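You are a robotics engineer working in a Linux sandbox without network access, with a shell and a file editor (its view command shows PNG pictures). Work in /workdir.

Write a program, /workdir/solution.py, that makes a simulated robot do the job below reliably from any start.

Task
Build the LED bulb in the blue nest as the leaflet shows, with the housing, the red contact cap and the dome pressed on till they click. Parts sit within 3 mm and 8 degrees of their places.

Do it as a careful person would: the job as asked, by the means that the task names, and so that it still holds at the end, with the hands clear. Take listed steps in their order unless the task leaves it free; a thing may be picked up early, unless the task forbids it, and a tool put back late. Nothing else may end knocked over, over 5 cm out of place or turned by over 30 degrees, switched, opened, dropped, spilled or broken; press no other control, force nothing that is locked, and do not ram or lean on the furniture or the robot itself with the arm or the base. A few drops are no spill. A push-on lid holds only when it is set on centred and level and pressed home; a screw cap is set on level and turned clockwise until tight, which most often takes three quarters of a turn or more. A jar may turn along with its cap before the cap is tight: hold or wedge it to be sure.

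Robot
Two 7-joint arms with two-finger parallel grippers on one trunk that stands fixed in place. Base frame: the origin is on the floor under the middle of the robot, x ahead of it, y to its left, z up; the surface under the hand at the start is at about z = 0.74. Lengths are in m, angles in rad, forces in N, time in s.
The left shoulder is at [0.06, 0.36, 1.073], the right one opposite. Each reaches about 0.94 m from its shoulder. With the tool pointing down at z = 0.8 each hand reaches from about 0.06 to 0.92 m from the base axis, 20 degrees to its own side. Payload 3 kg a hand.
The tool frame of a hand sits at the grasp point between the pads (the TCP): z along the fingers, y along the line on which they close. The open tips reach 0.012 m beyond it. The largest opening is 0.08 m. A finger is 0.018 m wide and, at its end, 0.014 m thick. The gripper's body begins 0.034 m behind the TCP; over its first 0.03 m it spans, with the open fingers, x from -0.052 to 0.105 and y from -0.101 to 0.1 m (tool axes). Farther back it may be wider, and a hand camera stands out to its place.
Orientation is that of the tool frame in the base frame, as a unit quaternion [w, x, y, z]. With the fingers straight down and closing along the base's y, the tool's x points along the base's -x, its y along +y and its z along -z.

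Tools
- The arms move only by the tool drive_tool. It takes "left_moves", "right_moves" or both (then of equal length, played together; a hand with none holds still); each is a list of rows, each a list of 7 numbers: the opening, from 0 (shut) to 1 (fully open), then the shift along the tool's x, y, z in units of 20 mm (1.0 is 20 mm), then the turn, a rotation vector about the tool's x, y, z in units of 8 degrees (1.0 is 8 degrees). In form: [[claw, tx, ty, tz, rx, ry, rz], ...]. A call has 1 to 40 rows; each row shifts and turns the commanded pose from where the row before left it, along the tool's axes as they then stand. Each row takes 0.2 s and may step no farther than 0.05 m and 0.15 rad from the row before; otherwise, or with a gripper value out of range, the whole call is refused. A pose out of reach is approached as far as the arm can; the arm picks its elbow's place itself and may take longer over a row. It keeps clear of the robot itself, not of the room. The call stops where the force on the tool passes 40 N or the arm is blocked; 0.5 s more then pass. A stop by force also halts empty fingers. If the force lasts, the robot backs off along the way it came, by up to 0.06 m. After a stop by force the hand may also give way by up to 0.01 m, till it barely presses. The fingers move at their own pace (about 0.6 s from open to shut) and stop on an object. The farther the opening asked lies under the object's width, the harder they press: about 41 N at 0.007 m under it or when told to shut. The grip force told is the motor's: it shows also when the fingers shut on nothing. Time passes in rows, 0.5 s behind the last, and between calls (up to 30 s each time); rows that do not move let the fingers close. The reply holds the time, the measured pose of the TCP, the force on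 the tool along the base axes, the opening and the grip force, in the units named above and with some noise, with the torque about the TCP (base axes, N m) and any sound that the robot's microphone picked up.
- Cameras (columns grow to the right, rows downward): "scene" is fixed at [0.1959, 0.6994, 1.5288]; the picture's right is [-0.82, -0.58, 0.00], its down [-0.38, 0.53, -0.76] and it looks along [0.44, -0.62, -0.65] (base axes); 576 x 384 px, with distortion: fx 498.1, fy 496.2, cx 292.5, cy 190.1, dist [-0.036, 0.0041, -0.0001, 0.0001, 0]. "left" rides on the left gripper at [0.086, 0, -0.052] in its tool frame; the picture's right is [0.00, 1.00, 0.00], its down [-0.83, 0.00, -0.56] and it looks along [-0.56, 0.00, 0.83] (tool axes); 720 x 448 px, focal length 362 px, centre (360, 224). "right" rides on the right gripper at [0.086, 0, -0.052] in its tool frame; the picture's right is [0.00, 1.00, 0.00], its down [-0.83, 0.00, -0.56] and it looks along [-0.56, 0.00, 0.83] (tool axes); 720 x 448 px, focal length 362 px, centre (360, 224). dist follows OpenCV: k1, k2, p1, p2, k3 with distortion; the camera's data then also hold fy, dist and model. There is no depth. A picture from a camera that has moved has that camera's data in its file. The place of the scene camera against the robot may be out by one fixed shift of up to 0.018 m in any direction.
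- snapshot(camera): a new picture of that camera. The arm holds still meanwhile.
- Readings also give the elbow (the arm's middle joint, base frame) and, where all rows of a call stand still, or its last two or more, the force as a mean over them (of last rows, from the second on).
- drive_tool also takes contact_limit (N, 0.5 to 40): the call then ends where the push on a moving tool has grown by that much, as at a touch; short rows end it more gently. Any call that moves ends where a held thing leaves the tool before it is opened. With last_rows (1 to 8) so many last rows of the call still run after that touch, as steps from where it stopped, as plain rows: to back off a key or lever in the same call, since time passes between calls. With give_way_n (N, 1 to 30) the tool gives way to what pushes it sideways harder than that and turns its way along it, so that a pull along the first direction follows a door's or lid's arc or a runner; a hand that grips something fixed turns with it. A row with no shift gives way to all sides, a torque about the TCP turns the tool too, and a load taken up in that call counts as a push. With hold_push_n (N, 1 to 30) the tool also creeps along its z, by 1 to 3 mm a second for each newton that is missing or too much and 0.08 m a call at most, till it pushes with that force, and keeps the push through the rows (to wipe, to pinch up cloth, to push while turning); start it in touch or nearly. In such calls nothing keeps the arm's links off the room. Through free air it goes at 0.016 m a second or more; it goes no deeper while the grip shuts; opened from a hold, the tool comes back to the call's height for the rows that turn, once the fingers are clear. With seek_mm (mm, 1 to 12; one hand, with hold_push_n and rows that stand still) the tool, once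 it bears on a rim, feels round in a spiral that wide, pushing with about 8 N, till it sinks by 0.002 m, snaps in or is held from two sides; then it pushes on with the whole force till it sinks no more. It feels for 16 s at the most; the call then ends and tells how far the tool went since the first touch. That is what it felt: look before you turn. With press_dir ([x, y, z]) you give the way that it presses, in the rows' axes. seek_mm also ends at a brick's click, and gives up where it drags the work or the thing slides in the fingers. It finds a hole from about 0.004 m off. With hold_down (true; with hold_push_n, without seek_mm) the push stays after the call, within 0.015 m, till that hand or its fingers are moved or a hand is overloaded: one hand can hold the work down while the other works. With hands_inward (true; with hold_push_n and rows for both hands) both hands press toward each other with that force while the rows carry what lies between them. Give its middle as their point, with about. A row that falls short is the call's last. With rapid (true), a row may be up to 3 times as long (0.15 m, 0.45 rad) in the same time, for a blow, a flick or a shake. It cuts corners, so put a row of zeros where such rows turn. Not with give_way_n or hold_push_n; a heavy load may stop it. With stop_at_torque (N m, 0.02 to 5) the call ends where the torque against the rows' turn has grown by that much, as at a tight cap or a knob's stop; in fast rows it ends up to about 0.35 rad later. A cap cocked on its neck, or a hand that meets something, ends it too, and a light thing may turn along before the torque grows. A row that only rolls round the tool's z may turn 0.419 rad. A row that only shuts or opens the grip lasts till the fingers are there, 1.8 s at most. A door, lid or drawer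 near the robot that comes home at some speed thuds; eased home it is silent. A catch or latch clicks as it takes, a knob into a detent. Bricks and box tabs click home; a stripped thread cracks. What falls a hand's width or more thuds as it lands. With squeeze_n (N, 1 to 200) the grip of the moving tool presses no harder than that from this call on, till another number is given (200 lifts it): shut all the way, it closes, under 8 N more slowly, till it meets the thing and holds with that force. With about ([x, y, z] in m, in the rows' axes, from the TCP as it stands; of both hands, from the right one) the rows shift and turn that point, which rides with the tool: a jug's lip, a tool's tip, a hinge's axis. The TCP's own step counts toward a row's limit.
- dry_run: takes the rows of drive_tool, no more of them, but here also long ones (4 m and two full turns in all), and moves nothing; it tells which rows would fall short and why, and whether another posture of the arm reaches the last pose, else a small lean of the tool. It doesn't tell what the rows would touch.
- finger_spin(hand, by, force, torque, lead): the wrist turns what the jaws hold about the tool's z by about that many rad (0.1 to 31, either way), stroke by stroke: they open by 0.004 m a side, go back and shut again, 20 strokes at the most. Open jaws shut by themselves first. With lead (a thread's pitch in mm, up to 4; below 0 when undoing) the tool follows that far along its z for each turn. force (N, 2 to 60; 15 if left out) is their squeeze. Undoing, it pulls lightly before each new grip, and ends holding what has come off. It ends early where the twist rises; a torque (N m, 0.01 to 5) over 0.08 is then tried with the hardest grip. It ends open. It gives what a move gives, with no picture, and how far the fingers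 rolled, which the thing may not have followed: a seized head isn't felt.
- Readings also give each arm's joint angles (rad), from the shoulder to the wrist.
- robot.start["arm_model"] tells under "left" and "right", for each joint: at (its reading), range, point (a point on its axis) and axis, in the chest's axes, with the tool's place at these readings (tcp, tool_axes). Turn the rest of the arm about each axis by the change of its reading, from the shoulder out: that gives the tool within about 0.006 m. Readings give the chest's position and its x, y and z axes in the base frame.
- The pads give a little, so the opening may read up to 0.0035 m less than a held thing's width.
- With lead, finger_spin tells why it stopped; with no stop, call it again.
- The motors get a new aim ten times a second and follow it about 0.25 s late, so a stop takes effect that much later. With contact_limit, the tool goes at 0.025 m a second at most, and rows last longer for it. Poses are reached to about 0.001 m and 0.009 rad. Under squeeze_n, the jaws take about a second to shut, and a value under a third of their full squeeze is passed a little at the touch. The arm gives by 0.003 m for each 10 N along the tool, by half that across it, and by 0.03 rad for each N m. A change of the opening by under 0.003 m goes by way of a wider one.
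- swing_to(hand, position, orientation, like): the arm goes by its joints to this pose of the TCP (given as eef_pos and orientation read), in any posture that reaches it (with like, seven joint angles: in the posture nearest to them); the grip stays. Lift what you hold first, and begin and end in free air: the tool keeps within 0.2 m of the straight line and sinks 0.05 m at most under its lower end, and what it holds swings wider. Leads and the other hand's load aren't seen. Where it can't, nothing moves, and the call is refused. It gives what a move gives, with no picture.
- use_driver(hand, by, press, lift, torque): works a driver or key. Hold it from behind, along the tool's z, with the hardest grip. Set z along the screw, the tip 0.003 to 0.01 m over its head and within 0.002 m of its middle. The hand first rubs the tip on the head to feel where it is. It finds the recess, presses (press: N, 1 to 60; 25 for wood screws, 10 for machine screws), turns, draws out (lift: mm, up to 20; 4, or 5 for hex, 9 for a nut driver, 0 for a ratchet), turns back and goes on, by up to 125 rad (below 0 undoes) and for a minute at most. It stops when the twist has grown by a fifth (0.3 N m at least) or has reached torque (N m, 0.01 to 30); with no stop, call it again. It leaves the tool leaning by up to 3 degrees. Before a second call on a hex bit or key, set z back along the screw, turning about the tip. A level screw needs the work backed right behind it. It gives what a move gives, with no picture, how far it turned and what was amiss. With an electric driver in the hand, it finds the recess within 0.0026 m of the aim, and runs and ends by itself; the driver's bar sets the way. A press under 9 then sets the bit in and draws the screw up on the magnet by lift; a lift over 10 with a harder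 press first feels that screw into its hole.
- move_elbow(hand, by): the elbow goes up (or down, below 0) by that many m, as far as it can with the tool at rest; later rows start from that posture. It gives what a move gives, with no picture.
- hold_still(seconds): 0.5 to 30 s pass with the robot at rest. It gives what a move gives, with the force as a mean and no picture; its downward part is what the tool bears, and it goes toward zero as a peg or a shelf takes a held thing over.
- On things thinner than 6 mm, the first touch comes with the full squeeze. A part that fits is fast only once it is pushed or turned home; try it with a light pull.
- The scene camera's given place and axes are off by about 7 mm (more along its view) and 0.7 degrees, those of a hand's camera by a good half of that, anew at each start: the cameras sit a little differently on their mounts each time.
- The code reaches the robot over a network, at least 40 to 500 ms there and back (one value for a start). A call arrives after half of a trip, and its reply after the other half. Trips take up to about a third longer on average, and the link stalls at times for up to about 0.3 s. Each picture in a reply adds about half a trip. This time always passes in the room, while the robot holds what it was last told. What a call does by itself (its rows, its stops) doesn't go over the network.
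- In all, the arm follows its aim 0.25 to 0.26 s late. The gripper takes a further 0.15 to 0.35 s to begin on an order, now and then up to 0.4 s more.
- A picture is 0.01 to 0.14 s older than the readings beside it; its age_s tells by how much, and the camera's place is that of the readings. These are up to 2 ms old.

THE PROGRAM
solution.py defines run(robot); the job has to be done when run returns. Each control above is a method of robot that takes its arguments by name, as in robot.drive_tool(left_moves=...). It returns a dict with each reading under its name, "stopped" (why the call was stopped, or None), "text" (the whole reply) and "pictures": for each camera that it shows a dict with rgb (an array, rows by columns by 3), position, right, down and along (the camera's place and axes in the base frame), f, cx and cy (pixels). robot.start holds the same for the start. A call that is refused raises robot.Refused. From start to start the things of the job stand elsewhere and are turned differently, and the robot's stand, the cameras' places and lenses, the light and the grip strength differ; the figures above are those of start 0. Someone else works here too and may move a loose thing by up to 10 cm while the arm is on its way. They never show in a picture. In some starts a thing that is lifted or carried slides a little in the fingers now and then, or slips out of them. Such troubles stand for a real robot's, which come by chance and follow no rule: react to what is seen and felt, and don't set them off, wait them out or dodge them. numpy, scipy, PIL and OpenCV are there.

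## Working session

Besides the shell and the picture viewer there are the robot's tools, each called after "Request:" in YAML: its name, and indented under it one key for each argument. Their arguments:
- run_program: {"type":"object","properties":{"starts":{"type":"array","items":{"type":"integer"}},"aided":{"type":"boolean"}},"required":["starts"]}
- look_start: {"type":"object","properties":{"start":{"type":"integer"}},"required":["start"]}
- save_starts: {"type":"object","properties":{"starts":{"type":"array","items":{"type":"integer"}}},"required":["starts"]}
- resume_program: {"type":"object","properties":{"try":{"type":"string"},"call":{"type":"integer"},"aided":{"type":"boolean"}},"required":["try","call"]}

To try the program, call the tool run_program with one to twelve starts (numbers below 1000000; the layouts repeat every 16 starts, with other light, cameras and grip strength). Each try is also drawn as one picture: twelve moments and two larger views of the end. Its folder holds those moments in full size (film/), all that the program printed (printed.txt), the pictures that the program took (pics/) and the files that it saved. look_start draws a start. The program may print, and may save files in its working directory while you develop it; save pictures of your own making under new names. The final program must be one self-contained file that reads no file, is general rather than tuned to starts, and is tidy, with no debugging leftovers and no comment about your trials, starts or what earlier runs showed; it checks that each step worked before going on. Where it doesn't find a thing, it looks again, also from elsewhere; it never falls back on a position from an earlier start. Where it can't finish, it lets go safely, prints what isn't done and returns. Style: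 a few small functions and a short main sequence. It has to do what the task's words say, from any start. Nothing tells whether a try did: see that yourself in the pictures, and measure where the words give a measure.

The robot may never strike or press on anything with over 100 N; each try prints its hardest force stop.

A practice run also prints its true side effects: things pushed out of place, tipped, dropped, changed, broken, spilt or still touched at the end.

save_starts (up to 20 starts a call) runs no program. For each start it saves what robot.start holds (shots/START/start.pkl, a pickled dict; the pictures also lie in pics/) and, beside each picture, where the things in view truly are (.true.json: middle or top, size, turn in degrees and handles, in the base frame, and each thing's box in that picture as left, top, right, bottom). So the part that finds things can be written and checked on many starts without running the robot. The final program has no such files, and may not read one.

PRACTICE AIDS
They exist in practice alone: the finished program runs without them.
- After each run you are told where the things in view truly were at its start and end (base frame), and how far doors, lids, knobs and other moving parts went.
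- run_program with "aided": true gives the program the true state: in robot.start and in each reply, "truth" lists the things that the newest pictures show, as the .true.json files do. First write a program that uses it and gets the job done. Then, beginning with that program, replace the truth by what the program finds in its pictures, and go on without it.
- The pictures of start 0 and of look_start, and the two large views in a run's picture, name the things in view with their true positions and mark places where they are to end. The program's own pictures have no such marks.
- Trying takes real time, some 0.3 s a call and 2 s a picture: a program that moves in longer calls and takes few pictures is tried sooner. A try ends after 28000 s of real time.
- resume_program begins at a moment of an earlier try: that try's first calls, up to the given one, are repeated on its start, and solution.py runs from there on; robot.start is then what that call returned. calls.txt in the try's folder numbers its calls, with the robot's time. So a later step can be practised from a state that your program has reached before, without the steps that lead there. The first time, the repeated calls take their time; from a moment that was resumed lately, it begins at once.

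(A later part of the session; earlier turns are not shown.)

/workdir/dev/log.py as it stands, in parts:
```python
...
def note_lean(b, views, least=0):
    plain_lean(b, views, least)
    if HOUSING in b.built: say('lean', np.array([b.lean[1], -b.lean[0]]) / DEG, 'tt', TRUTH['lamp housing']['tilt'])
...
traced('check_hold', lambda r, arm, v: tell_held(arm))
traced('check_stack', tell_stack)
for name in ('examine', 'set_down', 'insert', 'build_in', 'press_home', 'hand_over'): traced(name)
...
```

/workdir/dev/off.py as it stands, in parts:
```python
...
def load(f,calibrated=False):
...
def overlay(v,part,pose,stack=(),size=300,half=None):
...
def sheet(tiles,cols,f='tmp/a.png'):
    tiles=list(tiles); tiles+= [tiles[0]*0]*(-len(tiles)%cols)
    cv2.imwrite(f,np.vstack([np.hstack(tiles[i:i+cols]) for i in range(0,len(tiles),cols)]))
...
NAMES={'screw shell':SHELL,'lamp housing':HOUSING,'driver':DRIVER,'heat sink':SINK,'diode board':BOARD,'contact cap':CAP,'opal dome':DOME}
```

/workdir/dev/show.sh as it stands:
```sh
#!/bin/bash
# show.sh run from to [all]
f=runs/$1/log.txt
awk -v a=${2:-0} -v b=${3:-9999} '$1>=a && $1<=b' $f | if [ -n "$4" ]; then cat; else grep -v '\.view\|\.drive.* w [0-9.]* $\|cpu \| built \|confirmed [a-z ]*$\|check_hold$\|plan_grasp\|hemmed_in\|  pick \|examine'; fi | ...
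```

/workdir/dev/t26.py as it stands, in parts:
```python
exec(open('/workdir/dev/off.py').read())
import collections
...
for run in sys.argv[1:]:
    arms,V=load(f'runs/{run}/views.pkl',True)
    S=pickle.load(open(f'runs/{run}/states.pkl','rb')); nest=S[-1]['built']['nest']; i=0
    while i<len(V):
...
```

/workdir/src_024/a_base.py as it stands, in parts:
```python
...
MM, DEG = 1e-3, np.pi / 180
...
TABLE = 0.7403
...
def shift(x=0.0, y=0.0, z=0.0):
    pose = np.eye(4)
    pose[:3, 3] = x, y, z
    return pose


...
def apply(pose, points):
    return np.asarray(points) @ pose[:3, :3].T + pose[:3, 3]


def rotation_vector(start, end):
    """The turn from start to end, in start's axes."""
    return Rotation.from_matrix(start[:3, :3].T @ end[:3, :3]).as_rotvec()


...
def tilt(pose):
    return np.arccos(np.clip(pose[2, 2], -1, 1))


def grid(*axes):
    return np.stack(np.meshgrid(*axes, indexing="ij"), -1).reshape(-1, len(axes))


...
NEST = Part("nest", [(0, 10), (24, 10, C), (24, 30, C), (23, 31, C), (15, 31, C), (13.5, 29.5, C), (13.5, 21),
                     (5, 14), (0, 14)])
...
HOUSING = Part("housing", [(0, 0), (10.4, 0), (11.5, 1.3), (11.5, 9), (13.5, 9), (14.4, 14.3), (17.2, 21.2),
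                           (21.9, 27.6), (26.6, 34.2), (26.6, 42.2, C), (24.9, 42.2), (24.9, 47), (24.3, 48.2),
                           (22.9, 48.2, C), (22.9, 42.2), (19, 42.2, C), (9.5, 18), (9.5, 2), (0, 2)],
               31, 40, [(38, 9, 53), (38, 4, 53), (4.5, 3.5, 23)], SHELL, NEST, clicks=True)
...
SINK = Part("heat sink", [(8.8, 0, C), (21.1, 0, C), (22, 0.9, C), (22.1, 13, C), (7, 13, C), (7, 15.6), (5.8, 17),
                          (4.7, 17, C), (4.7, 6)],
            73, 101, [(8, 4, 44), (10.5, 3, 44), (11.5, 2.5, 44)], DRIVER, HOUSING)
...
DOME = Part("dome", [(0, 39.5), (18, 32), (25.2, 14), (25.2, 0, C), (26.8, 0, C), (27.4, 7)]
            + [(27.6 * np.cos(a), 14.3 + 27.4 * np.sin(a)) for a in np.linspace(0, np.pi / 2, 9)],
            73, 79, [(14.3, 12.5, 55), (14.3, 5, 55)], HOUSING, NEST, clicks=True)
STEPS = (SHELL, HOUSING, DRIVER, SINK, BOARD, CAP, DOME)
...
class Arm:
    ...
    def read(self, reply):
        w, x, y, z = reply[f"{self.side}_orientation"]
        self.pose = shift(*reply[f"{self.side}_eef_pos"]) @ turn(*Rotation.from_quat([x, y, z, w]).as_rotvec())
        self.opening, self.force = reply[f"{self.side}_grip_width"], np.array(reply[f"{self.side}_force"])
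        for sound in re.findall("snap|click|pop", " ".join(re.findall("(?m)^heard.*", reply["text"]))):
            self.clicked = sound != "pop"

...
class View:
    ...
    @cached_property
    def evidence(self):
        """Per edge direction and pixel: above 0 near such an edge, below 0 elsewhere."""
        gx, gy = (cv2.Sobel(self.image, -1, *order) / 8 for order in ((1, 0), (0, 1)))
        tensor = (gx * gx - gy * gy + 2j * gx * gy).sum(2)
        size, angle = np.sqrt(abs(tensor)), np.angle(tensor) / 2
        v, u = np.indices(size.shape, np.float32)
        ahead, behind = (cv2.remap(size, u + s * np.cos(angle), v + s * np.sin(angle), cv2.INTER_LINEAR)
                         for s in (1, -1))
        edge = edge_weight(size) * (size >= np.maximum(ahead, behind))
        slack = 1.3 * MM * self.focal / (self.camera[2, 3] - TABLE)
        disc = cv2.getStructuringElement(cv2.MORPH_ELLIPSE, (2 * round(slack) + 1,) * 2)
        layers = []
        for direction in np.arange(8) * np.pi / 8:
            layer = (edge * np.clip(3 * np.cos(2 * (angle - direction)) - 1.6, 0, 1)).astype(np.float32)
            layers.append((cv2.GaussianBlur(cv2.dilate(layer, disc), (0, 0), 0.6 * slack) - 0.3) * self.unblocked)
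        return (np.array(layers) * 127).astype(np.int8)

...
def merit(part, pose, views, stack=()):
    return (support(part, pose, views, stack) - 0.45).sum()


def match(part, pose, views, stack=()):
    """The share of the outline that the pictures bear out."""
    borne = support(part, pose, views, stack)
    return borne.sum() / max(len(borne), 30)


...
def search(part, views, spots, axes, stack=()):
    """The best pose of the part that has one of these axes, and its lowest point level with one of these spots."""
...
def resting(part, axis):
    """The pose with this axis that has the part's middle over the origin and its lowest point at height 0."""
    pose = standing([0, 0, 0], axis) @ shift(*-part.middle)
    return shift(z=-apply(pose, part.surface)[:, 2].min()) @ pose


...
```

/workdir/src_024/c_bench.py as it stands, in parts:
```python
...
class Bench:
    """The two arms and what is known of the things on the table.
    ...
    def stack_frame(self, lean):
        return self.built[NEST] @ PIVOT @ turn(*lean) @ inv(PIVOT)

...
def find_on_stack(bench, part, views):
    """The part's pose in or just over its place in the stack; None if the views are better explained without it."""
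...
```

```bash
cd /workdir && ls runs | tr '\n' ' ' | fold -w 200; cat > dev/t27.py <<'EOF'
exec(open('/workdir/dev/off.py').read())
byname={p.name:p for p in STEPS}; TN={p:n for n,p in NAMES.items()}
def diag(b,part,views):
    def borne_out(poses): return sum(merit(other, pose, views, tuple(poses)) for other, pose in poses.items())
    stack, frame, near = tuple(b.built), b.stack_frame(b.lean), np.arange(-0.004, 0.005, 0.002)
    middles = apply(frame, grid(near, near, np.arange(part.seat, part.mouth + 0.003, 0.002)) + part.middle)
    pose = search(part, views, middles - apply(resting(part, frame[:3, 2]), part.middle), [frame[:3, 2]], stack)
    o=inv(frame@shift(z=part.seat))@pose; e=(apply(o,part.middle)-part.middle)*1e3
    return match(part,pose,views,stack), borne_out({**b.built, part: pose})-borne_out(b.built), norm(e[:2]), e[2], tilt(o)/DEG, pose
out=[]
for run in sys.argv[2:]:
    arms,V=load(f'runs/{run}/views.pkl',True)
    S=pickle.load(open(f'runs/{run}/states.pkl','rb')); nest=S[-1]['built']['nest']; i=0
    while i<len(V):
        v=V[i]; i+=1
        if 'check_stack' not in v.tag or i>=len(V) or not v.truth: continue
        views=[v,V[i]]; i+=1; part=byname[v.tag.split(':')[-1]]
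        T={t['name']:t for w in views for t in w.truth}
        def there(p):
            t=T.get(TN[p]); return t and norm(np.array(t['centre'][:2])-nest[:2,3])<.015 and abs(t['centre'][2]-TABLE-p.seat-p.height/2)<.003
        k=STEPS.index(part); b=Bench.__new__(Bench); b.lean=np.zeros(2)
        b.built={NEST:nest,**{p:nest@shift(z=p.seat) for p in STEPS[:k]}}
        b.note_lean(views); d=diag(b,part,views); t=T.get(TN[part])
        near=t and norm(np.array(t['centre'][:2])-nest[:2,3])<.03
        out.append((run,v.log['call'],part.name,'pos' if there(part) else 'odd' if near else 'neg',*d[:5]))
        if there(part) and part is not DOME:
            place=b.stack_frame(b.lean)@shift(z=part.seat)
            b.built[part]=place if part is HOUSING else shift(z=(place-d[5])[2,3])@d[5]; b.note_lean(views)
            out.append((run,v.log['call'],STEPS[k+1].name,'neg',*diag(b,STEPS[k+1],views)[:5]))
        for w in views: w.__dict__.pop('evidence',None)
    pickle.dump(out,open(sys.argv[1],'wb'))
EOF
(timeout 560 python dev/t27.py tmp/s1.pkl $(ls runs | grep '^025_\|^024_' | head -8) & timeout 560 python dev/t27.py tmp/s2.pkl $(ls runs | grep '^025_\|^024_' | tail -8); wait)
cat > dev/t27b.py <<'EOF'
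import pickle,sys,numpy as np,collections
np.set_printoptions(precision=2, suppress=True, linewidth=200)
R=collections.defaultdict(list)
for f in sys.argv[1:]:
    for r in pickle.load(open(f,'rb')): R[r[2],r[3]].append(r[4:])
for k in sorted(R):
    a=np.array(R[k]); print(k,len(a),'min',a.min(0),'med',np.median(a,0),'max',a.max(0))
    if k[1]=='neg':
        for r in a[(a[:,0]>.45)&(a[:,1]>-5)]: print('      FP',r)
EOF
python dev/t27b.py tmp/s1.pkl tmp/s2.pkl
```

```text
002_start1 003_start1 004_start2 005_start2 007_start2 008_start0 008_start1 008_start3 008_start4 009_start0 009_start1 009_start10 009_start12 009_start14 009_start15 009_start3 009_start4 009_start
5 009_start7 009_start8 009_start9 010_start1 011_start0 011_start10 011_start12 011_start14 011_start15 011_start17 011_start3 011_start5 011_start8 011_start9 012_start19 012_start20 012_start21 012
_start24 012_start26 012_start7 013_start2 014_start0 014_start1 014_start10 014_start12 014_start14 014_start3 014_start4 014_start5 015_start12 016_start10 016_start12 017_start2 018_start1 018_star
t112 018_start115 018_start116 018_start117 018_start118 018_start119 018_start12 018_start120 018_start121 019_start122 019_start123 019_start124 019_start125 019_start126 019_start127 019_start129 0
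19_start130 019_start131 019_start132 019_start133 019_start142 020_start144 020_start145 020_start146 020_start147 020_start148 020_start149 020_start150 020_start151 021_start160 021_start162 021_st
art163 021_start166 021_start168 021_start169 021_start171 021_start173 022_start200 022_start201 022_start202 022_start203 022_start204 022_start205 022_start206 022_start207 022_start208 022_start20
9 022_start210 022_start211 023_start209 023_start211 023_start212 023_start213 023_start214 023_start215 023_start216 023_start218 024_start211 024_start214 024_start215 024_start218 024_start219 024
_start220 024_start221 024_start222 025_start223 025_start224 025_start225 025_start226 025_start227 025_start228 025_start229 025_start234 ('contact cap', 'neg') 34 min [  0.31 -87.39   1.04  -6.27   3.94] med [  0.44 -53.08   4.44  -1.63   6.79] max [ 0.54 24.03  7.06  1.4  21.64]
('contact cap', 'odd') 6 min [  0.22 -17.78   3.69  -4.36   2.11] med [ 0.25 -7.32  4.42  0.35  7.55] max [ 0.28 -2.32  4.9   1.76  7.91]
('contact cap', 'pos') 16 min [  0.8  203.41   0.13  -0.09   0.22] med [  0.89 224.02   0.51   0.76   0.87] max [  0.91 235.13   0.95   2.65   1.79]
('diode board', 'neg') 23 min [  0.35 -88.63   1.04  -5.55   2.89] med [  0.41 -57.88   3.03   0.31   8.34] max [ 0.5  57.97  4.46  1.27 14.35]
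      FP [ 0.5  57.97  3.66 -5.55 10.3 ]
      FP [ 0.49 54.56  3.79 -5.35 11.45]
('diode board', 'odd') 1 min [ 0.56 84.7   2.98 -4.4   6.7 ] med [ 0.56 84.7   2.98 -4.4   6.7 ] max [ 0.56 84.7   2.98 -4.4   6.7 ]
('diode board', 'pos') 15 min [  0.77 185.68   0.14  -0.47   0.14] med [  0.88 257.88   0.81   0.34   0.59] max [  0.91 277.93   1.27   0.96   1.19]
('dome', 'neg') 26 min [   0.26 -494.94    0.08   -6.8     0.54] med [   0.31 -361.99    0.99    0.61    3.24] max [   0.38 -151.24   10.13    2.78   16.08]
('dome', 'pos') 14 min [  0.73 636.18   0.05  -0.75   0.11] med [  0.78 668.58   0.47   0.1    1.11] max [  0.82 682.13   1.21   1.44   7.09]
('driver', 'neg') 22 min [  0.24 -59.61   0.36  -6.39   1.92] med [  0.31 -45.69   1.4   -5.03   6.43] max [  0.39 -23.36   2.39  -3.6   10.5 ]
('driver', 'pos') 16 min [ 0.59 49.72  0.21 -0.65  0.36] med [ 0.71 81.38  0.62  0.19  0.79] max [  0.79 106.18   0.79   1.5    1.34]
('heat sink', 'neg') 22 min [   0.55 -202.1     0.41   -6.05    0.54] med [   0.6  -149.07    1.65   -3.77    6.26] max [  0.65 -52.53   3.95  -0.95   9.21]
('heat sink', 'pos') 15 min [  0.8  327.51   0.25  -0.56   0.2 ] med [  0.88 352.89   0.42   0.21   0.52] max [  0.95 417.59   0.7    1.05   1.4 ]
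('housing', 'neg') 19 min [   0.04 -597.41    1.74   -6.05    0.42] med [   0.07 -561.36    4.76   10.42    2.86] max [   0.12 -333.63    9.37   18.44    7.99]
('housing', 'pos') 16 min [  0.83 616.52   0.06  -1.23   0.08] med [  0.87 636.64   0.26  -0.16   0.32] max [  0.91 671.8    0.62   0.77   0.99]
('screw shell', 'neg') 10 min [   0.33 -103.76    1.92  -11.17    4.  ] med [  0.38 -72.63   6.25   0.95   6.63] max [ 0.47  5.31  7.52  3.63 25.73]
('screw shell', 'pos') 16 min [  0.86 170.08   0.14  -1.42   0.02] med [  0.92 191.29   0.43   0.04   0.36] max [  0.96 209.51   0.6    1.14   1.03]
```

```bash
cd /workdir && python - <<'EOF'
import pickle,numpy as np
for r in pickle.load(open('tmp/s2.pkl','rb')):
    if r[0]=='025_start224': print(r[1:4],np.round(r[4:],2))
EOF
cat > dev/t28.py <<'EOF'
exec(open('/workdir/dev/off.py').read())
run='025_start224'
arms,V=load(f'runs/{run}/views.pkl',True); S=pickle.load(open(f'runs/{run}/states.pkl','rb'))
byname={p.name:p for p in (NEST,*STEPS)}
s=[s for s in S if s['call']<=322][-1]; print(s['call'])
b=Bench.__new__(Bench); b.built={byname[n]:q for n,q in s['built'].items()}
b.lean=rotation_vector(np.eye(4),b.built[HOUSING])[:2]
views=V[74:76]; b.note_lean(views); print(b.lean/DEG)
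q=find_on_stack(b,SINK,views); print(q)
for p,r in b.built.items(): print(p.name, merit(p,r,views,tuple(b.built)), merit(p,r,views,(*b.built,SINK)))
if q is not None: print(merit(SINK,q,views,(*b.built,SINK)), match(SINK,q,views,tuple(b.built)))
sheet([overlay(v,HOUSING,b.built[HOUSING],tuple(b.built),400) for v in views]+[overlay(v,SINK,q,tuple(b.built),400,half=110) for v in views if q is not None],4)
EOF
python dev/t28.py
```

```text
(68, 'screw shell', 'neg') [0.38 5.31 6.88 2.14 6.33]
(126, 'screw shell', 'pos') [ 9.4000e-01  1.9128e+02  5.4000e-01 -1.4200e+00  2.0000e-02]
(126, 'housing', 'neg') [ 6.0000e-02 -3.3363e+02  5.8900e+00  1.8130e+01  2.8600e+00]
(152, 'housing', 'pos') [ 9.0000e-01  6.5765e+02  2.1000e-01 -1.2300e+00  2.6000e-01]
(152, 'driver', 'neg') [  0.31 -36.57   1.53  -6.2    6.2 ]
(169, 'driver', 'neg') [  0.35 -29.73   1.78  -6.39   6.86]
(222, 'driver', 'neg') [  0.37 -29.33   1.14  -5.39   5.05]
(284, 'driver', 'pos') [ 0.65 57.71  0.75  1.5   0.91]
(284, 'heat sink', 'neg') [   0.6  -101.75    1.61   -3.46    5.14]
(325, 'heat sink', 'neg') [  0.62 -59.36   1.69  -5.66   4.7 ]
(346, 'diode board', 'neg') [ 0.5  57.97  3.66 -5.55 10.3 ]
(358, 'diode board', 'neg') [ 0.49 54.56  3.79 -5.35 11.45]
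(414, 'diode board', 'odd') [ 0.56 84.7   2.98 -4.4   6.7 ]
(431, 'contact cap', 'neg') [ 0.37 24.03  5.36 -2.8  14.57]
(518, 'contact cap', 'neg') [ 0.31 -3.59  2.02 -3.74  9.29]
(583, 'contact cap', 'neg') [ 0.32 18.96  7.06  1.31  3.94]
(656, 'contact cap', 'neg') [ 0.32  6.17  4.43 -3.81  4.3 ]
(720, 'contact cap', 'odd') [ 0.28 -4.52  4.9  -2.    7.75]
(726, 'contact cap', 'odd') [ 0.27 -2.32  4.63 -4.36  7.9 ]
(780, 'contact cap', 'odd') [  0.24 -17.29   4.43   1.76   2.11]
(820, 'contact cap', 'odd') [  0.25 -10.12   3.69   0.84   7.34]
(860, 'contact cap', 'odd') [ 0.24 -3.63  3.69 -0.14  7.91]
(900, 'contact cap', 'odd') [  0.22 -17.78   4.4    1.67   3.68]
322
[-0.22 -0.54]
[[-0.92 -0.38 -0.08  0.64]
 [ 0.38 -0.93  0.05  0.15]
 [-0.09  0.02  1.    0.81]
 [ 0.    0.    0.    1.  ]]
nest 129.2705653505954 129.2705653505954
screw shell 0.0 0.0
housing 257.8965164598168 164.5348178099498
driver -36.36336671585139 -7.266834014110681
68.08492195048387 0.6168748087021664
```

```bash
cd /workdir && python dev/sum.py 025 | cut -c1-700; dev/show.sh 025_start228 60 200 all | grep -v 'cpu\|\.view' | head -120
```

```text
025_start223 | snaps 3 | 93 DROP housing row 12 of 17 | 94 ! housing out | 165 DROP driver row 11 of 14 | 166 ! driver out | 206  97 age 0 match [0.7, 0.74] RIVAL contact cap 0.07 RIVAL dome 0.34 RIVAL diode board 0.25 RIVAL heat sink 0.29 | 207 cost 56.7 left yaw 0 skew 80 roll 0 gap 8 tips 13.3 direct False | 213 ! driver needs a better grip | 213 set_down | 226 driver match [0.38, 0.39] | 226 ERR drive driver 43.7 0.2 0.6 | 226 ! driver is not where it was seen | 266 94 age 0 match [0.63, 0.75] RIVAL contact cap 0.01 RIVAL dome 0.11 RIVAL diode board 0.32 RIVAL heat sink 0.16 | 266 driver match [0.63, 0.75] | 269 cost 53.6 left yaw -1 skew 70 roll 0 gap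 8 tips 57.1 direct False | 275 ! dr
025_start224 | snaps 1 | 64 DROP screw shell row 3 of 8 | 65 ! screw shell out | 165 DROP driver row 15 of 21 | 166 ! driver out | 207 cost 62.0 left yaw 30 skew -90 roll 0 gap 8 tips 58.0 direct False | 213 ! driver needs a better grip | 213 set_down | 219 ! left hand does not get through | 260 dry | 261 cost 18.1 right yaw -30 skew -60 roll 0 gap 8 tips 56.8 | 287 lean 7.3/7 | 287 straighten | 321 DROP heat sink row 7 of 20 | 322 ! heat sink out | 328 ERR built heat sink 79.7 264.5 73.8 | 342 DROP diode board row 7 of 18 | 343 ! diode board out | 349 seated diode board False [-3.4 1.3 -5.6] tilt 10.4 clicked False | 349 ERR built heat sink 79.7 264.6 73.8 | 355 diode board match [0.43, 0.4
025_start225 | snaps 3 | 63 contact cap match [-0.3] | 63 ERR conta contact cap 10.9 67.2 0.8 | 63 ! contact cap is not where it was seen | 66 DROP inverted the cap | 246 DROP diode board row 15 of 17 | 247 ! diode board out | 318 DROP contact cap row 5 of 16 | 319 ! contact cap out
025_start226 | snaps 3 | 97 DROP housing row 4 of 14 | 98 ! housing out | 167 DROP driver row 5 of 20 | 168 ! driver out | 291 DROP contact cap row 23 of 24 | 292 ! contact cap out | 298 seated contact cap False [0.4 -0.1 2.6] tilt 1.8 clicked False | 338 DROP dome row 3 of 21 | 339 ! dome out | 379 dome match [0.0, 0.19] | 379 ERR dome  dome 41.7 -37.2 6.7 | 379 ! dome is not where it was seen
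025_start227 | snaps 3 | 125 slide driver -0.7 2.6 | 154 DROP heat sink row 11 of 19 | 155 ! heat sink out | 232 slide diode board -0.1 2.9
025_start228 | snaps 3 | 77 slide contact cap 1.6 -5.6 | 77 set_down | 78 stopped in row 3 (right hand): the force on the tool passed its limit  | 78 ! left hand does not get through | 78 set_down | 79 stopped in row 4 (right hand): the force on the tool passed its limit  | 79 ! left hand does not get through | 79 set_down | 83 ! right hand does not get through | 84 DROP inverted the cap | 227 DROP heat sink row 13 of 21 | 228 ! heat sink out | 301 DROP diode board row 3 of 17 | 302 ! diode board out | 375 cost 59.0 left yaw -31 skew -180 roll -0 gap 8 tips 4.5 direct False | 381 hand_over | 391 stopped in row 3 (right hand): the force on the tool passed its limit  | 391 ! left hand does not
025_start229 | snaps 3 | 61 cost 16.8 left yaw -157 skew -50 roll 0 gap 8 tips 6.4 | 64 contact cap match [0.67] | 69 set_down | 77 DROP inverted the cap | 135 screw shell match [0.0, 0.66] | 135 ERR screw screw shell 12. -69.3 1.6 | 135 ! screw shell is not where it was seen | 182 DROP screw shell row 2 of 16 | 183 ! screw shell out | 223 tact cap 0.23 RIVAL driver 0.09 RIVAL diode board 0.43 RIVAL dome 0.56 RIVAL housing 0.25 RIVAL heat sink 0.30 | 223 screw shell match [0.68, 0.62] | 278 ERR drive driver -2.4 -0.4 4.8 | 282 driver match [0.68] | 288 slide driver -0.8 3.3 | 368 DROP contact cap row 8 of 18 | 369 ! contact cap out | 442 DROP dome row 5 of 23 | 443 ! dome out
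025_start234 | snaps 1 | 79 slide contact cap 0.5 -5.2 | 79 set_down | 80 stopped in row 3 (left hand): the force on the tool passed its limit a | 80 ! right hand does not get through | 80 set_down | 81 stopped in row 4 (left hand): the force on the tool passed its limit a | 81 ! right hand does not get through | 81 set_down | 85 ! contact cap out | 86 DROP inverted the cap | 204 ! fingers do not get round the screw shell | 252 ! fingers do not get round the screw shell | 300 ! fingers do not get round the screw shell | 348 ! fingers do not get round the screw shell | 396 ! fingers do not get round the screw shell | 444 ! fingers do not get round the screw shell | 517 DROP housing row 6 of 1
61 contact cap at [668.3 87.2 746.] tilt 0.0 ERR [0.3 0.2 1.] tt 0 age 0 match [0.97]
62 . l 7 {4} [667.8 86.7 760.7] F [-0.1 0.3 0.2] w 33.7 
63 . l 3 {4} [667.8 87.3 755.] F [-0.2 -0.6 0.1] w 33.7 
64 . l 1 [667.8 87.3 755.1] F [-0.1 -0.3 -0.1] w 16.9 
64 held [-0.5 0. 14.8] axis [-0.2 0.] contact cap at [668.3 87.1 745.8] tilt 0.2 ERR [0.3 0.1 0.8] tt 0 age 3
65 . l 26 [499. 16.3 999.7] F [0.8 -0.3 -0.2] w 16.9 
67 check_hold
67 held [-0.8 0. 13.5] axis [-0.1 0.] contact cap at [499.6 8.3 1000.2] tilt 90.3 ERR [0.6 0.3 0.2] tt 90 age 0
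68 . r 24 [501.4 -40.5 999.3] F [-0.3 -0.3 -0.1] w 33.7 
71 . r 8 {4} [501.3 -11.4 999.5] F [0. -0.6 -0.2] w 33.7 
72 . r 4 {4} [500.9 -5.1 1000.2] F [-0.2 -0.5 0.] w 33.7 
73 . r 1 [500.5 -5.1 999.7] F [-2.1 -0.3 -2.2] w 17.8 
74 . l 1 [497.8 15.6 1001.8] F [-3.1 -0.5 7.4] w 28.9 
75 . l 3 [495.7 22.4 1002.9] F [-6.1 -14.4 8.6] w 28.5 
77 check_hold
77 held [0.8 0. 7.9] axis [0.1 0.] contact cap at [500. 14.1 999.] tilt 90.1 ERR [-0. 0.1 0.] tt 90 age 0
77 set_down
78 . l 13 [491.9 37.2 1006.3] F [0.9 2.4 2.7] w 29.4 stopped in row 3 the force on the tool passed its limit at 48 N (the readings are from after the stop) (hand on the other arm); the comma
78 TROUBLE the left hand does not get through
78 set_down
79 . l 13 [480.6 60.3 1015.] F [-2.7 2.3 0.6] w 29.8 stopped in row 4 the force on the tool passed its limit at 48 N (the readings are from after the stop) (hand on the other arm); the comma
79 TROUBLE the left hand does not get through
79 set_down
80 . l 12 [470.1 439.8 1051.8] F [0.1 -0.1 0.9] w 29.8 
81 .move_ l 0 {'hand': 'left', 'by': 0.1} [470.2 439.7 1051.6] F [-0.6 0.1 -0.6] w 29.8 [-0.43, -0.43, 0.18, 2.58, 0.28, 0.91, -1.2]
83 . r 31 [489.5 55.2 779.7] F [0.3 -0.5 0.8] w 16.3 
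83 TROUBLE the right hand does not get through
84 DROP inverted the cap
84 survey
85 . r 14 [468.6 -439.7 1049.] F [0.1 -0.3 0.3] w 79.9 
86 .move_ r 0 {'hand': 'right', 'by': 0.1} [468.9 -439.5 1048.8] F [-0.5 0. -0.2] w 79.9 [0.05, -0.44, -0.28, 2.6, 0.04, 0.87, -1.03]
87 . l 12 [522.9 358.8 1021.8] F [-0.5 -0.4 1.3] w 79.8 
90 . l 7 [745. 379.1 1020.1] F [-0.7 -0.2 -0.1] w 79.8 
93 . l 7 [722. 149.6 1022.4] F [-0.2 0.2 0.5] w 79.8 
96 . l 7 [522. 120.8 1021.5] F [-0.4 -0.4 0.7] w 79.8 
99 . l 12 [468.1 439.4 1050.4] F [-0.9 0.2 -0.2] w 79.8 
100 .move_ l 0 {'hand': 'left', 'by': 0.1} [468.1 439.1 1050.4] F [-1.2 -0.2 0.1] w 79.8 [-0.37, -0.42, 0.12, 2.58, 0.26, 0.91, -1.19]
101 . r 12 [524.3 -361.1 1022.5] F [0.3 -0.6 -0.2] w 79.9 
104 . r 7 [742.3 -379. 1023.] F [-0.1 -0.4 -1.3] w 79.9 
107 . r 7 [722.6 -148. 1019.5] F [0.8 0.1 -0.1] w 79.9 
110 . r 7 [523.7 -119.7 1020.4] F [-0.3 -0.6 0.1] w 79.9 
112 calibrate
113 . r 19 [736.8 63.5 847.5] F [0. 0.3 0.8] w 79.9 
116 . r 14 [668.3 95.2 845.4] F [-0.5 -0.7 0.3] w 79.9 
119 . r 6 [749.5 -43. 844.1] F [0.4 -0.6 -0.3] w 79.9 
122 . r 14 [755. 31.9 846.6] F [0. -0.4 -1.2] w 79.9 
125 . r 15 [469.8 -441.2 1052.6] F [-0.1 -0.3 -0.3] w 79.9 
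126 .move_ r 0 {'hand': 'right', 'by': 0.1} [470.1 -440.7 1051.9] F [1.4 -0.2 0.8] w 79.9 [-0.06, -0.43, -0.18, 2.58, 0.1, 0.88, -1.08]
127 . l 14 [736.3 28.2 847.3] F [-0.9 0. 0.1] w 79.8 
130 . l 14 [673.9 -7.5 844.1] F [0.5 -0.7 -0.1] w 79.8 
133 . l 6 [742.7 134.9 843.3] F [-1.3 -0.7 -0.5] w 79.8 
136 . l 14 [752. 63.4 845.9] F [0.1 0.4 -0.5] w 79.8 
138 nest [739.9 50. 740.3] [0.6 -2.9 1.4] [2.4 -1. -8.]
138 screw shell at [586.2 237.4 753.4] tilt 0.8 ERR [0.2 0.4 0.4] tt 0 age 14
138 contact cap at [487.7 56.1 746.2] tilt 179.1 ERR [-0.3 0.1 1.2] tt 180 age 14
138 housing at [855.7 104.3 763.7] tilt 0.4 ERR [0.7 -0.7 -0.3] tt 0 age 0
138 dome at [766.4 -410.8 761.5] tilt 4.2 ERR [-1.6 1.2 0.5] tt 0 age 0
138 driver at [624. 348.6 774.7] tilt 0.2 ERR [0. -0.4 0.7] tt 0 age 0
138 heat sink at [614.6 -210.1 748.7] tilt 0.9 ERR [-0.4 0.9 0.7] tt 0 age 0
138 diode board at [744.6 -137.4 760.3] tilt 0.2 ERR [-0.4 -0.4 1.3] tt 0 age 0
138 build_in screw shell
138 pick screw shell
138 examine screw shell
139 . l 8 [584.1 236.3 833.2] F [-0.1 0.4 -0.2] w 79.8 
141 screw shell at [586.3 237.5 753.2] tilt 0.4 ERR [0.3 0.5 0.2] tt 0 age 0 match [0.98]
141 plan_grasp screw shell
142 cost 0.0 left yaw -15 skew -0 roll 0 gap 8 tips 18.5 direct True
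143 . l 8 [586.1 238.3 801.7] F [-0.2 0.8 -0.4] w 42.1 
145 screw shell at [586.1 237.3 753.5] tilt 0.0 ERR [0.1 0.3 0.5] tt 0 age 0 match [0.97]
146 . l 7 {4} [585.8 237.2 777.4] F [0.1 0.6 0.5] w 42.1 
147 . l 4 {4} [585.8 236.8 770.4] F [-0.5 0.3 0.1] w 42.1 
148 . l 1 [585.8 236.8 770.5] F [1.4 0.1 0.1] w 25.4 
148 held [-0.2 0. 30.2] axis [-0. 0.] screw shell at [586. 236.7 753.3] tilt 0.2 ERR [-0. -0.3 0.3] tt 0 age 3
148 insert
149 . l 14 [741.3 51.9 810.6] F [0. 0.5 -0.3] w 25.4 
151 check_hold
151 held [0. 0. 29.9] axis [-0.5 0.] screw shell at [741.4 52.3 793.4] tilt 0.5 ERR [0.4 0.3 0.4] tt 1 age 0
152 . l 4 {5} [739.9 51.1 796.8] F [-0.3 0.5 -0.5] w 25.4 
153 . l 1 {5} [739.9 49.7 797.1] F [0.6 0.4 0.2] w 25.4 
154 . l 5 {6} [739.8 49.8 792.8] F [0. -0.5 0.6] w 25.4 
154 press_home
155 . l 12 {6} [739.6 50. 784.4] F [-0.4 2.1 1.1] w 25.4 stopped in row 12 TOUCH
156 .rest [0.1 2.6 0.4] [-0.4 0.8 0.3]
157 . l 1 [739.5 48.9 784.4] F [-0.1 -0.9 -0.6] w 34.4 
158 . l 3 [739.1 50.1 797.2] F [-0.2 0.4 -0.1] w 34.4 
158 check_stack screw shell
159 . l 8 [739.3 52.8 860.9] F [0.5 0.7 -0.9] w 34.4 
162 . l 13 [736.2 48.4 860.6] F [0.2 -0.8 0.3] w 34.4 
164 seated screw shell True [-0.2 -0.5 0.2] tilt 0.6 clicked False
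164 built nest at [739.9 50. 755.8] tilt 0.0
164 built screw shell at [739.8 49.5 767.3] tilt 0.6 ERR [-0.2 -0.5 0.3] tt 0 age 0
164 build_in housing
164 pick housing
164 examine housing
165 . l 5 [832.8 96.3 841.6] F [-0.6 -0.7 -0.8] w 34.4 
167 housing at [855.9 104.9 763.9] tilt 0.2 ERR [0.9 -0.1 -0.1] tt 0 age 0 match [0.83]
167 plan_grasp housing
168 cost 6.3 left yaw -15 skew -20 roll 0 gap 8 tips 29.5 direct True
169 . l 9 [841.3 107.7 816.6] F [-0.6 -0.2 -0.2] w 69.1 
171 housing at [855.9 104.6 763.9] tilt 0.1 ERR [0.9 -0.4 -0.1] tt 0 age 0 match [0.87]
172 . l 9 {4} [852.8 104.2 786.7] F [0.4 0.1 0.3] w 69.1 
173 . l 3 {4} [855.5 104.2 781.5] F [-0.3 -0.3 0.8] w 69.1 
174 . l 1 [855.5 103.6 781.7] F [0.4 -0.2 2.3] w 51.8 
174 held [14.1 0. 38.9] axis [-19.7 0.] housing at [855.6 103.6 764.4] tilt 0.2 ERR [0.6 -1.4 0.4] tt 0 age 3
174 insert
175 . l 11 [739.7 49.3 829.6] F [0.2 0. 0.5] w 51.8 
177 check_hold
177 held [14.2 0. 39.] axis [-19.7 0.] housing at [739.6 49.9 811.7] tilt 0.3 ERR [0.6 -0.1 0.7] tt 0 age 0
178 . l 2 {5} [739.9 49.9 824.] F [-0.5 -0.7 0.8] w 51.8 
179 . l 5 {6} [739.6 50.2 819.7] F [-0.2 0.1 0.8] w 51.8 
179 press_home
180 . l 10 {6} [740.9 49.6 812.7] F [-1.3 -0.3 4.5] w 51.8 heard: snap
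181 .rest [-1.5 0.8 3.6] [-0.6 -0.7 -0.3]
182 . l 1 [740.4 50. 810.6] F [0.4 -0.5 -0.4] w 60.4 
183 . l 7 [730.6 55.1 840.1] F [1.4 0.7 -0.5] w 60.4 
183 check_stack housing
184 . l 10 [737.4 53. 899.6] F [0.5 1.2 0.1] w 60.4 
187 . l 12 [737. 49.6 899.3] F [-0.1 0.1 0.5] w 60.4 
189 seated housing True [0.1 -0. 0.3] tilt 0.9 clicked True
189 lean [0.6 -0.3] tt 0
```

```bash
cd /workdir && dev/show.sh 025_start228 372 402 all | grep -v 'cpu\|\.view' | head -50; grep -n 'hand_over' runs/025_start234/log.txt | head; dev/show.sh 025_start234 196 206 all | grep -v 'cpu\|\.view'; dev/show.sh 025_start234 138 160 | grep -v 'cpu\|\.view' | head -20
```

```text
372 . l 12 [486.3 59.8 826.7] F [0.6 0.1 0.3] w 27.7 
374 contact cap at [487.8 55.9 745.9] tilt 179.2 ERR [-0.2 -0.1 0.9] tt 180 age 0 match [0.93, 0.94]
374 plan_grasp contact cap
375 cost 59.0 left yaw -31 skew -180 roll -0 gap 8 tips 4.5 direct False
376 . l 8 [487.4 56.4 789.8] F [-0.2 0.3 0.] w 33.5 
378 contact cap at [488.2 55.4 745.9] tilt 179.2 ERR [0.2 -0.6 0.9] tt 180 age 0 match [0.99]
379 . l 7 {4} [489.5 55.8 765.1] F [0.4 -0.4 -0.3] w 33.5 
380 . l 4 {4} [487.9 55.5 759.3] F [-0.2 -0.3 -0.3] w 33.5 
381 . l 1 [487.9 55.4 759.4] F [-0.4 -0.3 0.9] w 16.3 
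381 hand_over
382 . l 24 [500. 9.3 1000.3] F [1.1 0.3 0.8] w 16.3 
384 check_hold
384 held [-0. 0. 7.7] axis [0.6 0.] contact cap at [499.7 -4. 1000.] tilt 90.3 ERR [-0.3 0. 0.] tt 90 age 0
385 . r 24 [499.7 -51.9 997.7] F [0.2 -0.7 -0.4] w 34.0 
386 . r 8 {4} [500.3 -21.1 999.1] F [-0.3 0. 0.] w 34.0 
387 . r 3 {4} [500.2 -14.4 998.9] F [0. -1.1 -1.1] w 34.0 
388 . r 1 [500.4 -14.4 999.] F [0.3 -0.2 0.8] w 17.7 
389 . l 1 [497.4 7.8 1002.3] F [-7.5 0.5 6.] w 29.3 
390 . l 2 [496.4 12. 1002.8] F [-9. -8.7 6.7] w 29.2 
390 held [1.2 0. 15.9] axis [0.1 0.] contact cap at [499.6 -4. 999.9] tilt 90.3 ERR [-0.4 0. -0.1] tt 90 age 6
390 insert
391 . l 13 [489.7 27.9 1008.3] F [-0.5 3.4 2.2] w 30.5 stopped in row 3 the force on the tool passed its limit at 46 N (the readings are from after the stop) (hand on the other arm); the com
391 TROUBLE the left hand does not get through
391 set_down
392 . l 13 [468.6 436.3 1050.5] F [-0.4 -1.1 -0.6] w 30.5 
393 .move_ l 0 {'hand': 'left', 'by': 0.1} [468.7 436.5 1050.4] F [0.3 -1. 0.2] w 30.5 [-0.07, -0.43, -0.16, 2.59, 0.1, 0.89, -1.06]
395 . r 31 [495.8 22.6 771.4] F [-0.4 -1.5 -0.1] w 16.7 
395 TROUBLE the right hand does not get through
395 set_down
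397 . r 3 [500.3 -0.4 767.6] F [-0.2 -0.7 -0.1] w 16.7 
398 . r 14 {3} [500.4 -0.6 756.4] F [-0.8 0.3 0.7] w 16.7 
399 . r 1 [500.4 -0.7 755.3] F [-0.2 -0.4 0.5] w 33.6 
400 . r 3 [501.1 -1.4 768.1] F [-0.2 -0.7 0.7] w 33.6 
400 build_in contact cap
400 pick contact cap
400 examine contact cap
401 . r 6 [495.3 -1.2 826.8] F [0. -0.1 0.6] w 33.6 
862: 733 1647.5   hand_over
894: 759 1704.6   hand_over
924: 783 1755.5   hand_over
1001: 848 1888.3   hand_over
1031: 872 1940.1   hand_over
1063: 898 1997.5   hand_over
1154: 977 2161.7   hand_over
1188:1005 2227.6   hand_over
1220:1031 2288.4   hand_over
197 screw shell at [769.6 160.8 754.6] tilt 0.8 ERR [-0.4 -0.2 1.6] tt 0 age 0 match [0.98]
197 plan_grasp screw shell
198 cost 1.3 left yaw -45 skew -0 roll 0 gap 8 tips 18.5 direct True
199 . l 11 [770. 162.5 799.6] F [0.3 -0.5 -0.3] w 0.0 
201 screw shell at [769.8 161.3 754.] tilt 0.0 ERR [-0.2 0.3 1.] tt 0 age 0 match [0.85]
202 . l 6 {4} [770.4 162.6 778.3] F [-0.3 0.4 0.2] w 0.0 stopped in row 6 TOUCH
203 . l 4 {4} [770.4 162.7 778.8] F [-1.1 -1.8 0.2] w 0.0 stopped in row 2 TOUCH
204 . l 2 [770.3 162.9 785.8] F [0.2 0.3 -0.3] w 0.0 
204 TROUBLE the fingers do not get round the screw shell
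204 build_in screw shell
204 check_stack screw shell
205 . l 13 [470.2 439. 1052.5] F [0.7 1.5 -0.8] w 0.0 
206 .move_ l 0 {'hand': 'left', 'by': 0.1} [470.4 438.9 1053.] F [-0.3 -0.2 0.] w 0.0 [-0.38, -0.43, 0.13, 2.58, 0.26, 0.91, -1.19]
138 nest [639.9 -50.3 740.3] [0.6 4. -4.2] [-4.6 0.2 8.8]
138 dome at [475.3 -377.1 761.8] tilt 2.7 ERR [0.3 -0.1 0.8] tt 0 age 26
138 diode board at [593.6 -288.3 760.4] tilt 0.1 ERR [-0.4 -0.3 1.4] tt 0 age 0
138 heat sink at [615.7 -109.7 756.3] tilt 21.2 ERR [-0.3 -0.7 1.3] tt 21 age 0
138 housing at [519.5 121.9 764.6] tilt 0.6 ERR [0.5 -0.1 0.6] tt 0 age 0
138 screw shell at [770.1 161.2 753.9] tilt 3.4 ERR [0.1 0.2 0.9] tt 0 age 0
138 driver at [776.6 112.6 775.] tilt 0.4 ERR [-0.4 -0.4 1.] tt 0 age 0
138 survey
152 .move_ l 0 {'hand': 'left', 'by': 0.1} [467.2 440.1 1049.] F [0.6 0.8 -0.7] w 0.0 [0.12, -0.45, -0.36, 2.6, -0.0, 0.88, -0.99]
```

```bash
cd /workdir && dev/show.sh 025_start234 72 92 all | grep -v 'cpu\|\.view'; awk '$1>=86 && /\.drive l/' runs/025_start234/log.txt | sed -E 's/.*^//' | awk '{for(i=1;i<=NF;i++) if($i=="w") printf "%s:%s ", $1, $(i+1)}' | cut -c1-1800; echo; tail -25 runs/025_start234/printed.txt
```

```text
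73 . l 8 {4} [499.7 10.7 1002.1] F [0.2 -0.2 -1.3] w 33.7 
74 . l 4 {4} [501.5 4.8 1001.2] F [-0.3 -0.9 -0.4] w 33.7 
75 . l 1 [501.4 4.9 1001.] F [-1.9 -0.4 -0.8] w 17.7 
76 . r 1 [498.8 -14.6 1003.2] F [-4. 0.2 7.] w 28.4 
77 . r 4 [496.3 -22. 1004.8] F [-4.6 14.4 6.6] w 28.5 
79 check_hold
79 held [0.8 0. 7.6] axis [0.2 0.] contact cap at [500.8 -14.1 1000.8] tilt 90.3 ERR [0.8 -0.1 -0.2] tt 90 age 0
79 set_down
80 . r 13 [489.3 -37.2 1009.4] F [-0.1 -0.4 1.7] w 29.9 stopped in row 3 the force on the tool passed its limit at 56 N (the readings are from after the stop) (hand on the other arm); the co
80 TROUBLE the right hand does not get through
80 set_down
81 . r 13 [480.9 -60.4 1016.7] F [0.7 -0.6 0.2] w 30.0 stopped in row 4 the force on the tool passed its limit at 49 N (the readings are from after the stop) (hand on the other arm); the com
81 TROUBLE the right hand does not get through
81 set_down
82 . r 12 [473.3 -437.9 1052.1] F [-0.2 -0.4 -0.1] w 30.0 
83 .move_ r 0 {'hand': 'right', 'by': 0.1} [473.4 -437.9 1052.1] F [-0.8 1.1 -0.1] w 30.0 [-0.52, -0.42, 0.28, 2.56, 0.33, 0.93, -1.24]
85 . l 35 [481.2 -56.9 779.7] F [0.2 0.5 -0.1] w 0.0 
85 TROUBLE the contact cap has slipped out of the fingers
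86 DROP inverted the cap
86 survey
87 . l 13 [527.3 359.2 1018.7] F [0.8 -0.1 0.] w 0.0 
90 . l 7 [745.6 383.1 1022.3] F [-0.5 -0.1 1.1] w 0.0 
87:0.0 90:0.0 93:0.0 96:0.0 99:0.0 127:0.0 130:0.0 133:0.0 136:0.0 139:0.0 142:0.0 145:0.0 148:0.0 151:0.0 167:0.0 170:0.0 173:0.0 176:0.0 179:0.0 195:0.0 199:0.0 202:0.0 203:0.0 204:0.0 205:0.0 215:0.0 218:0.0 221:0.0 224:0.0 227:0.0 243:0.0 247:0.0 250:0.0 251:0.0 252:0.0 253:0.0 263:0.0 266:0.0 269:0.0 272:0.0 275:0.0 291:0.0 295:0.0 298:0.0 299:0.0 300:0.0 301:0.0 311:0.0 314:0.0 317:0.0 320:0.0 323:0.0 339:0.0 343:0.0 346:0.0 347:0.0 348:0.0 349:0.0 359:0.0 362:0.0 365:0.0 368:0.0 371:0.0 387:0.0 391:0.0 394:0.0 395:0.0 396:0.0 397:0.0 407:0.0 410:0.0 413:0.0 416:0.0 419:0.0 435:0.0 439:0.0 442:0.0 443:0.0 444:0.0 445:0.0 455:0.0 458:0.0 461:0.0 464:42.4 467:42.4 483:42.4 487:42.4 490:42.4 491:42.4 492:25.5 493:25.5 496:25.5 497:25.5 498:25.5 500:34.1 501:34.1 502:34.1 505:34.1 508:34.1 512:69.2 515:69.2 516:69.2 517:51.9 518:0.0 519:0.0 529:0.0 532:0.0 535:0.0 538:0.0 541:0.0 557:0.0 560:0.0 564:69.2 567:69.2 568:69.2 569:51.5 570:51.5 573:51.5 574:51.5 575:51.5 576:51.5 578:60.9 579:60.9 580:60.9 583:60.9 586:60.9 590:24.7 593:24.7 594:24.7 595:7.5 596:7.5 599:7.5 600:7.5 601:7.5 602:7.5 603:7.5 605:16.4 606:16.4 607:16.4 610:16.4 613:16.4 663:16.4 666:16.4 669:16.4 672:16.4 675:16.4 721:16.4 724:16.4 728:34.5 731:34.5 732:34.5 733:16.8 734:16.8 741:16.8 742:16.8 743:33.5 744:33.5 745:33.5 763:33.5 764:33.5 787:33.5 788:33.5 789:33.5 790:16.6 795:0.0 796:0.0 806:0.0 809:0.0 812:0.0 815:0.0 818:0.0 834:0.0 837:0.0 840:0.0 852:34.0 853:34.0 876:34.0 877:34.0 893:34.0 896:34.0 897:34.0 898:17.0 899:17.0 906:17.0 907:17.0 908:34.0 909:34.0 910:34.0 921:34.0 924:34.0 925:34.0 926:34.0 927:34.0 937:34.0 940:34.0 943:34.0 946:34.0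 949:34.0 972:34.0 975:34.0 976:34.0 977:16.6 978:16.6 985:16.6 986:16.6 987:33.5 988:33.5 989:33.5 1000:33.5 1003:33.5 1004:33.5 1005:17.0 10

Setback: the right hand does not get through.
Setback: the right hand does not get through.
Setback: the contact cap has slipped out of the fingers.
Setback: the contact cap is not in sight.
Setback: the contact cap is not in sight.
Setback: the fingers do not get round the screw shell.
Setback: the fingers do not get round the screw shell.
Setback: the fingers do not get round the screw shell.
Setback: the fingers do not get round the screw shell.
Setback: the fingers do not get round the screw shell.
Setback: the fingers do not get round the screw shell.
Setback: the housing has slipped out of the fingers.
Setback: the diode board has slipped out of the fingers.
Setback: the right hand does not get through.
Setback: the left hand does not get through.
Setback: the contact cap has slipped out of the fingers.
Setback: the left hand does not get through.
Setback: the left hand does not get through.
Setback: the right hand does not get through.
Setback: the fingers do not get round the contact cap.
Setback: the right hand does not get through.
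Setback: the right hand does not get through.
Setback: the left hand does not get through.
Not done: contact cap, dome not built in.
```

```bash
cd /workdir && dev/show.sh 025_start234 436 468 all | grep -v 'cpu\|built' | cut -c1-150; sed -n '84,88p;199,200p;458,465p' runs/025_start234/calls.txt | cut -c1-260; grep -n '^  85 ' runs/025_start234/log.txt | cut -c1-400
```

```text
437 .view 113
437 screw shell at [769.9 160.6 754.5] tilt 0.7 ERR [-1.1 -0.4 1.5] tt 0 age 0 match [0.96]
437 plan_grasp screw shell
438 cost 3.3 left yaw 60 skew -0 roll 0 gap 8 tips 18.5 direct True
439 . l 9 [771.4 157.8 799.1] F [0.1 -0.2 -0.3] w 0.0 
441 .view 114
441 screw shell at [770.4 160.3 754.7] tilt 0.0 ERR [-0.6 -0.7 1.7] tt 0 age 0 match [0.94]
442 . l 6 {4} [769.6 158.8 779.4] F [0. 0.1 1.1] w 0.0 stopped in row 6 TOUCH
443 . l 5 {4} [769.6 158.9 779.6] F [-0.2 -1.1 -0.1] w 0.0 stopped in row 3 TOUCH
444 . l 2 [770.3 160. 787.] F [0. -0.3 0.8] w 0.0 
444 TROUBLE the fingers do not get round the screw shell
444 build_in screw shell
444 check_stack screw shell
445 . l 21 [474. 439.4 1049.5] F [0.7 0.5 -0.8] w 0.0 
446 .move_ l 0 {'hand': 'left', 'by': 0.1} [473.9 439.6 1050.7] F [0.7 0.9 0.] w 0.0 [-0.52, -0.42, 0.27, 2.57, 0.33, 0.92, -1.25]
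447 . r 12 [637.3 -48. 863.6] F [0.5 0.1 -0.2] w 80.2 
449 .view 115
450 . r 12 [638.2 -53.7 860.3] F [-0.1 0.5 0.6] w 80.2 
452 .view 116
452 survey
453 . r 12 [471.6 -438.6 1048.9] F [0.1 0.6 0.] w 80.2 
454 .move_ r 0 {'hand': 'right', 'by': 0.1} [471.8 -439. 1048.6] F [0.1 0. -0.5] w 80.2 [-0.38, -0.41, 0.14, 2.58, 0.26, 0.9, -1.19]
455 . l 12 [500.7 382.2 1021.2] F [-0.2 -0.9 1.3] w 0.0 
457 .view 117
458 . l 7 [723.9 402. 1020.8] F [-1.2 0.3 0.] w 0.0 
460 .view 118
461 . l 7 [702.3 168.5 1025.] F [-0.7 -0.5 0.2] w 0.0 
463 .view 119
464 . l 7 [502.4 142.5 1020.3] F [0. -0.8 0.2] w 42.4 heard: thud
466 .view 120
467 . l 12 [467.9 439.2 1049.7] F [0.5 0.3 0.3] w 42.4 
468 .move_ l 0 {'hand': 'left', 'by': 0.1} [468. 439.1 1049.6] F [0.5 0.5 0.8] w 42.4 [-0.47, -0.43, 0.22, 2.58, 0.31, 0.92, -1.23]
84 186.8 s dry_run
85 194.6 s drive_tool
86 197.3 s hold_still
87 205.4 s drive_tool
88 206.7 s hold_still
199 485.8 s drive_tool
200 487.0 s hold_still
458 1073.1 s drive_tool
459 1074.3 s hold_still
460 1074.5 s snapshot
461 1076.8 s drive_tool
462 1078.0 s hold_still
463 1078.3 s snapshot
464 1080.6 s drive_tool
465 1081.8 s hold_still
90:  85  194.6  .drive l 35  [481.2 -56.9 779.7] F [ 0.2  0.5 -0.1] w 0.0 
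91:  85  194.6  TROUBLE the contact cap has slipped out of the fingers
```

```bash
cd /workdir && cat > dev/t29.py <<'EOF'
exec(open('/workdir/dev/off.py').read())
arms,V=load('runs/025_start234/views.pkl',True)
sel=[v for v in V if v.arm.side=='left' and v.log['call'] in (79,89,201,466)]
print([(v.log['call'],v.opening) for v in sel])
sheet([cv2.resize(v.rgb[:,:,::-1],None,fx=.7,fy=.7) for v in sel],2)
EOF
python dev/t29.py
```

```text
[(79, 0.0177), (89, 0.0), (201, 0.0), (466, 0.0424)]
```

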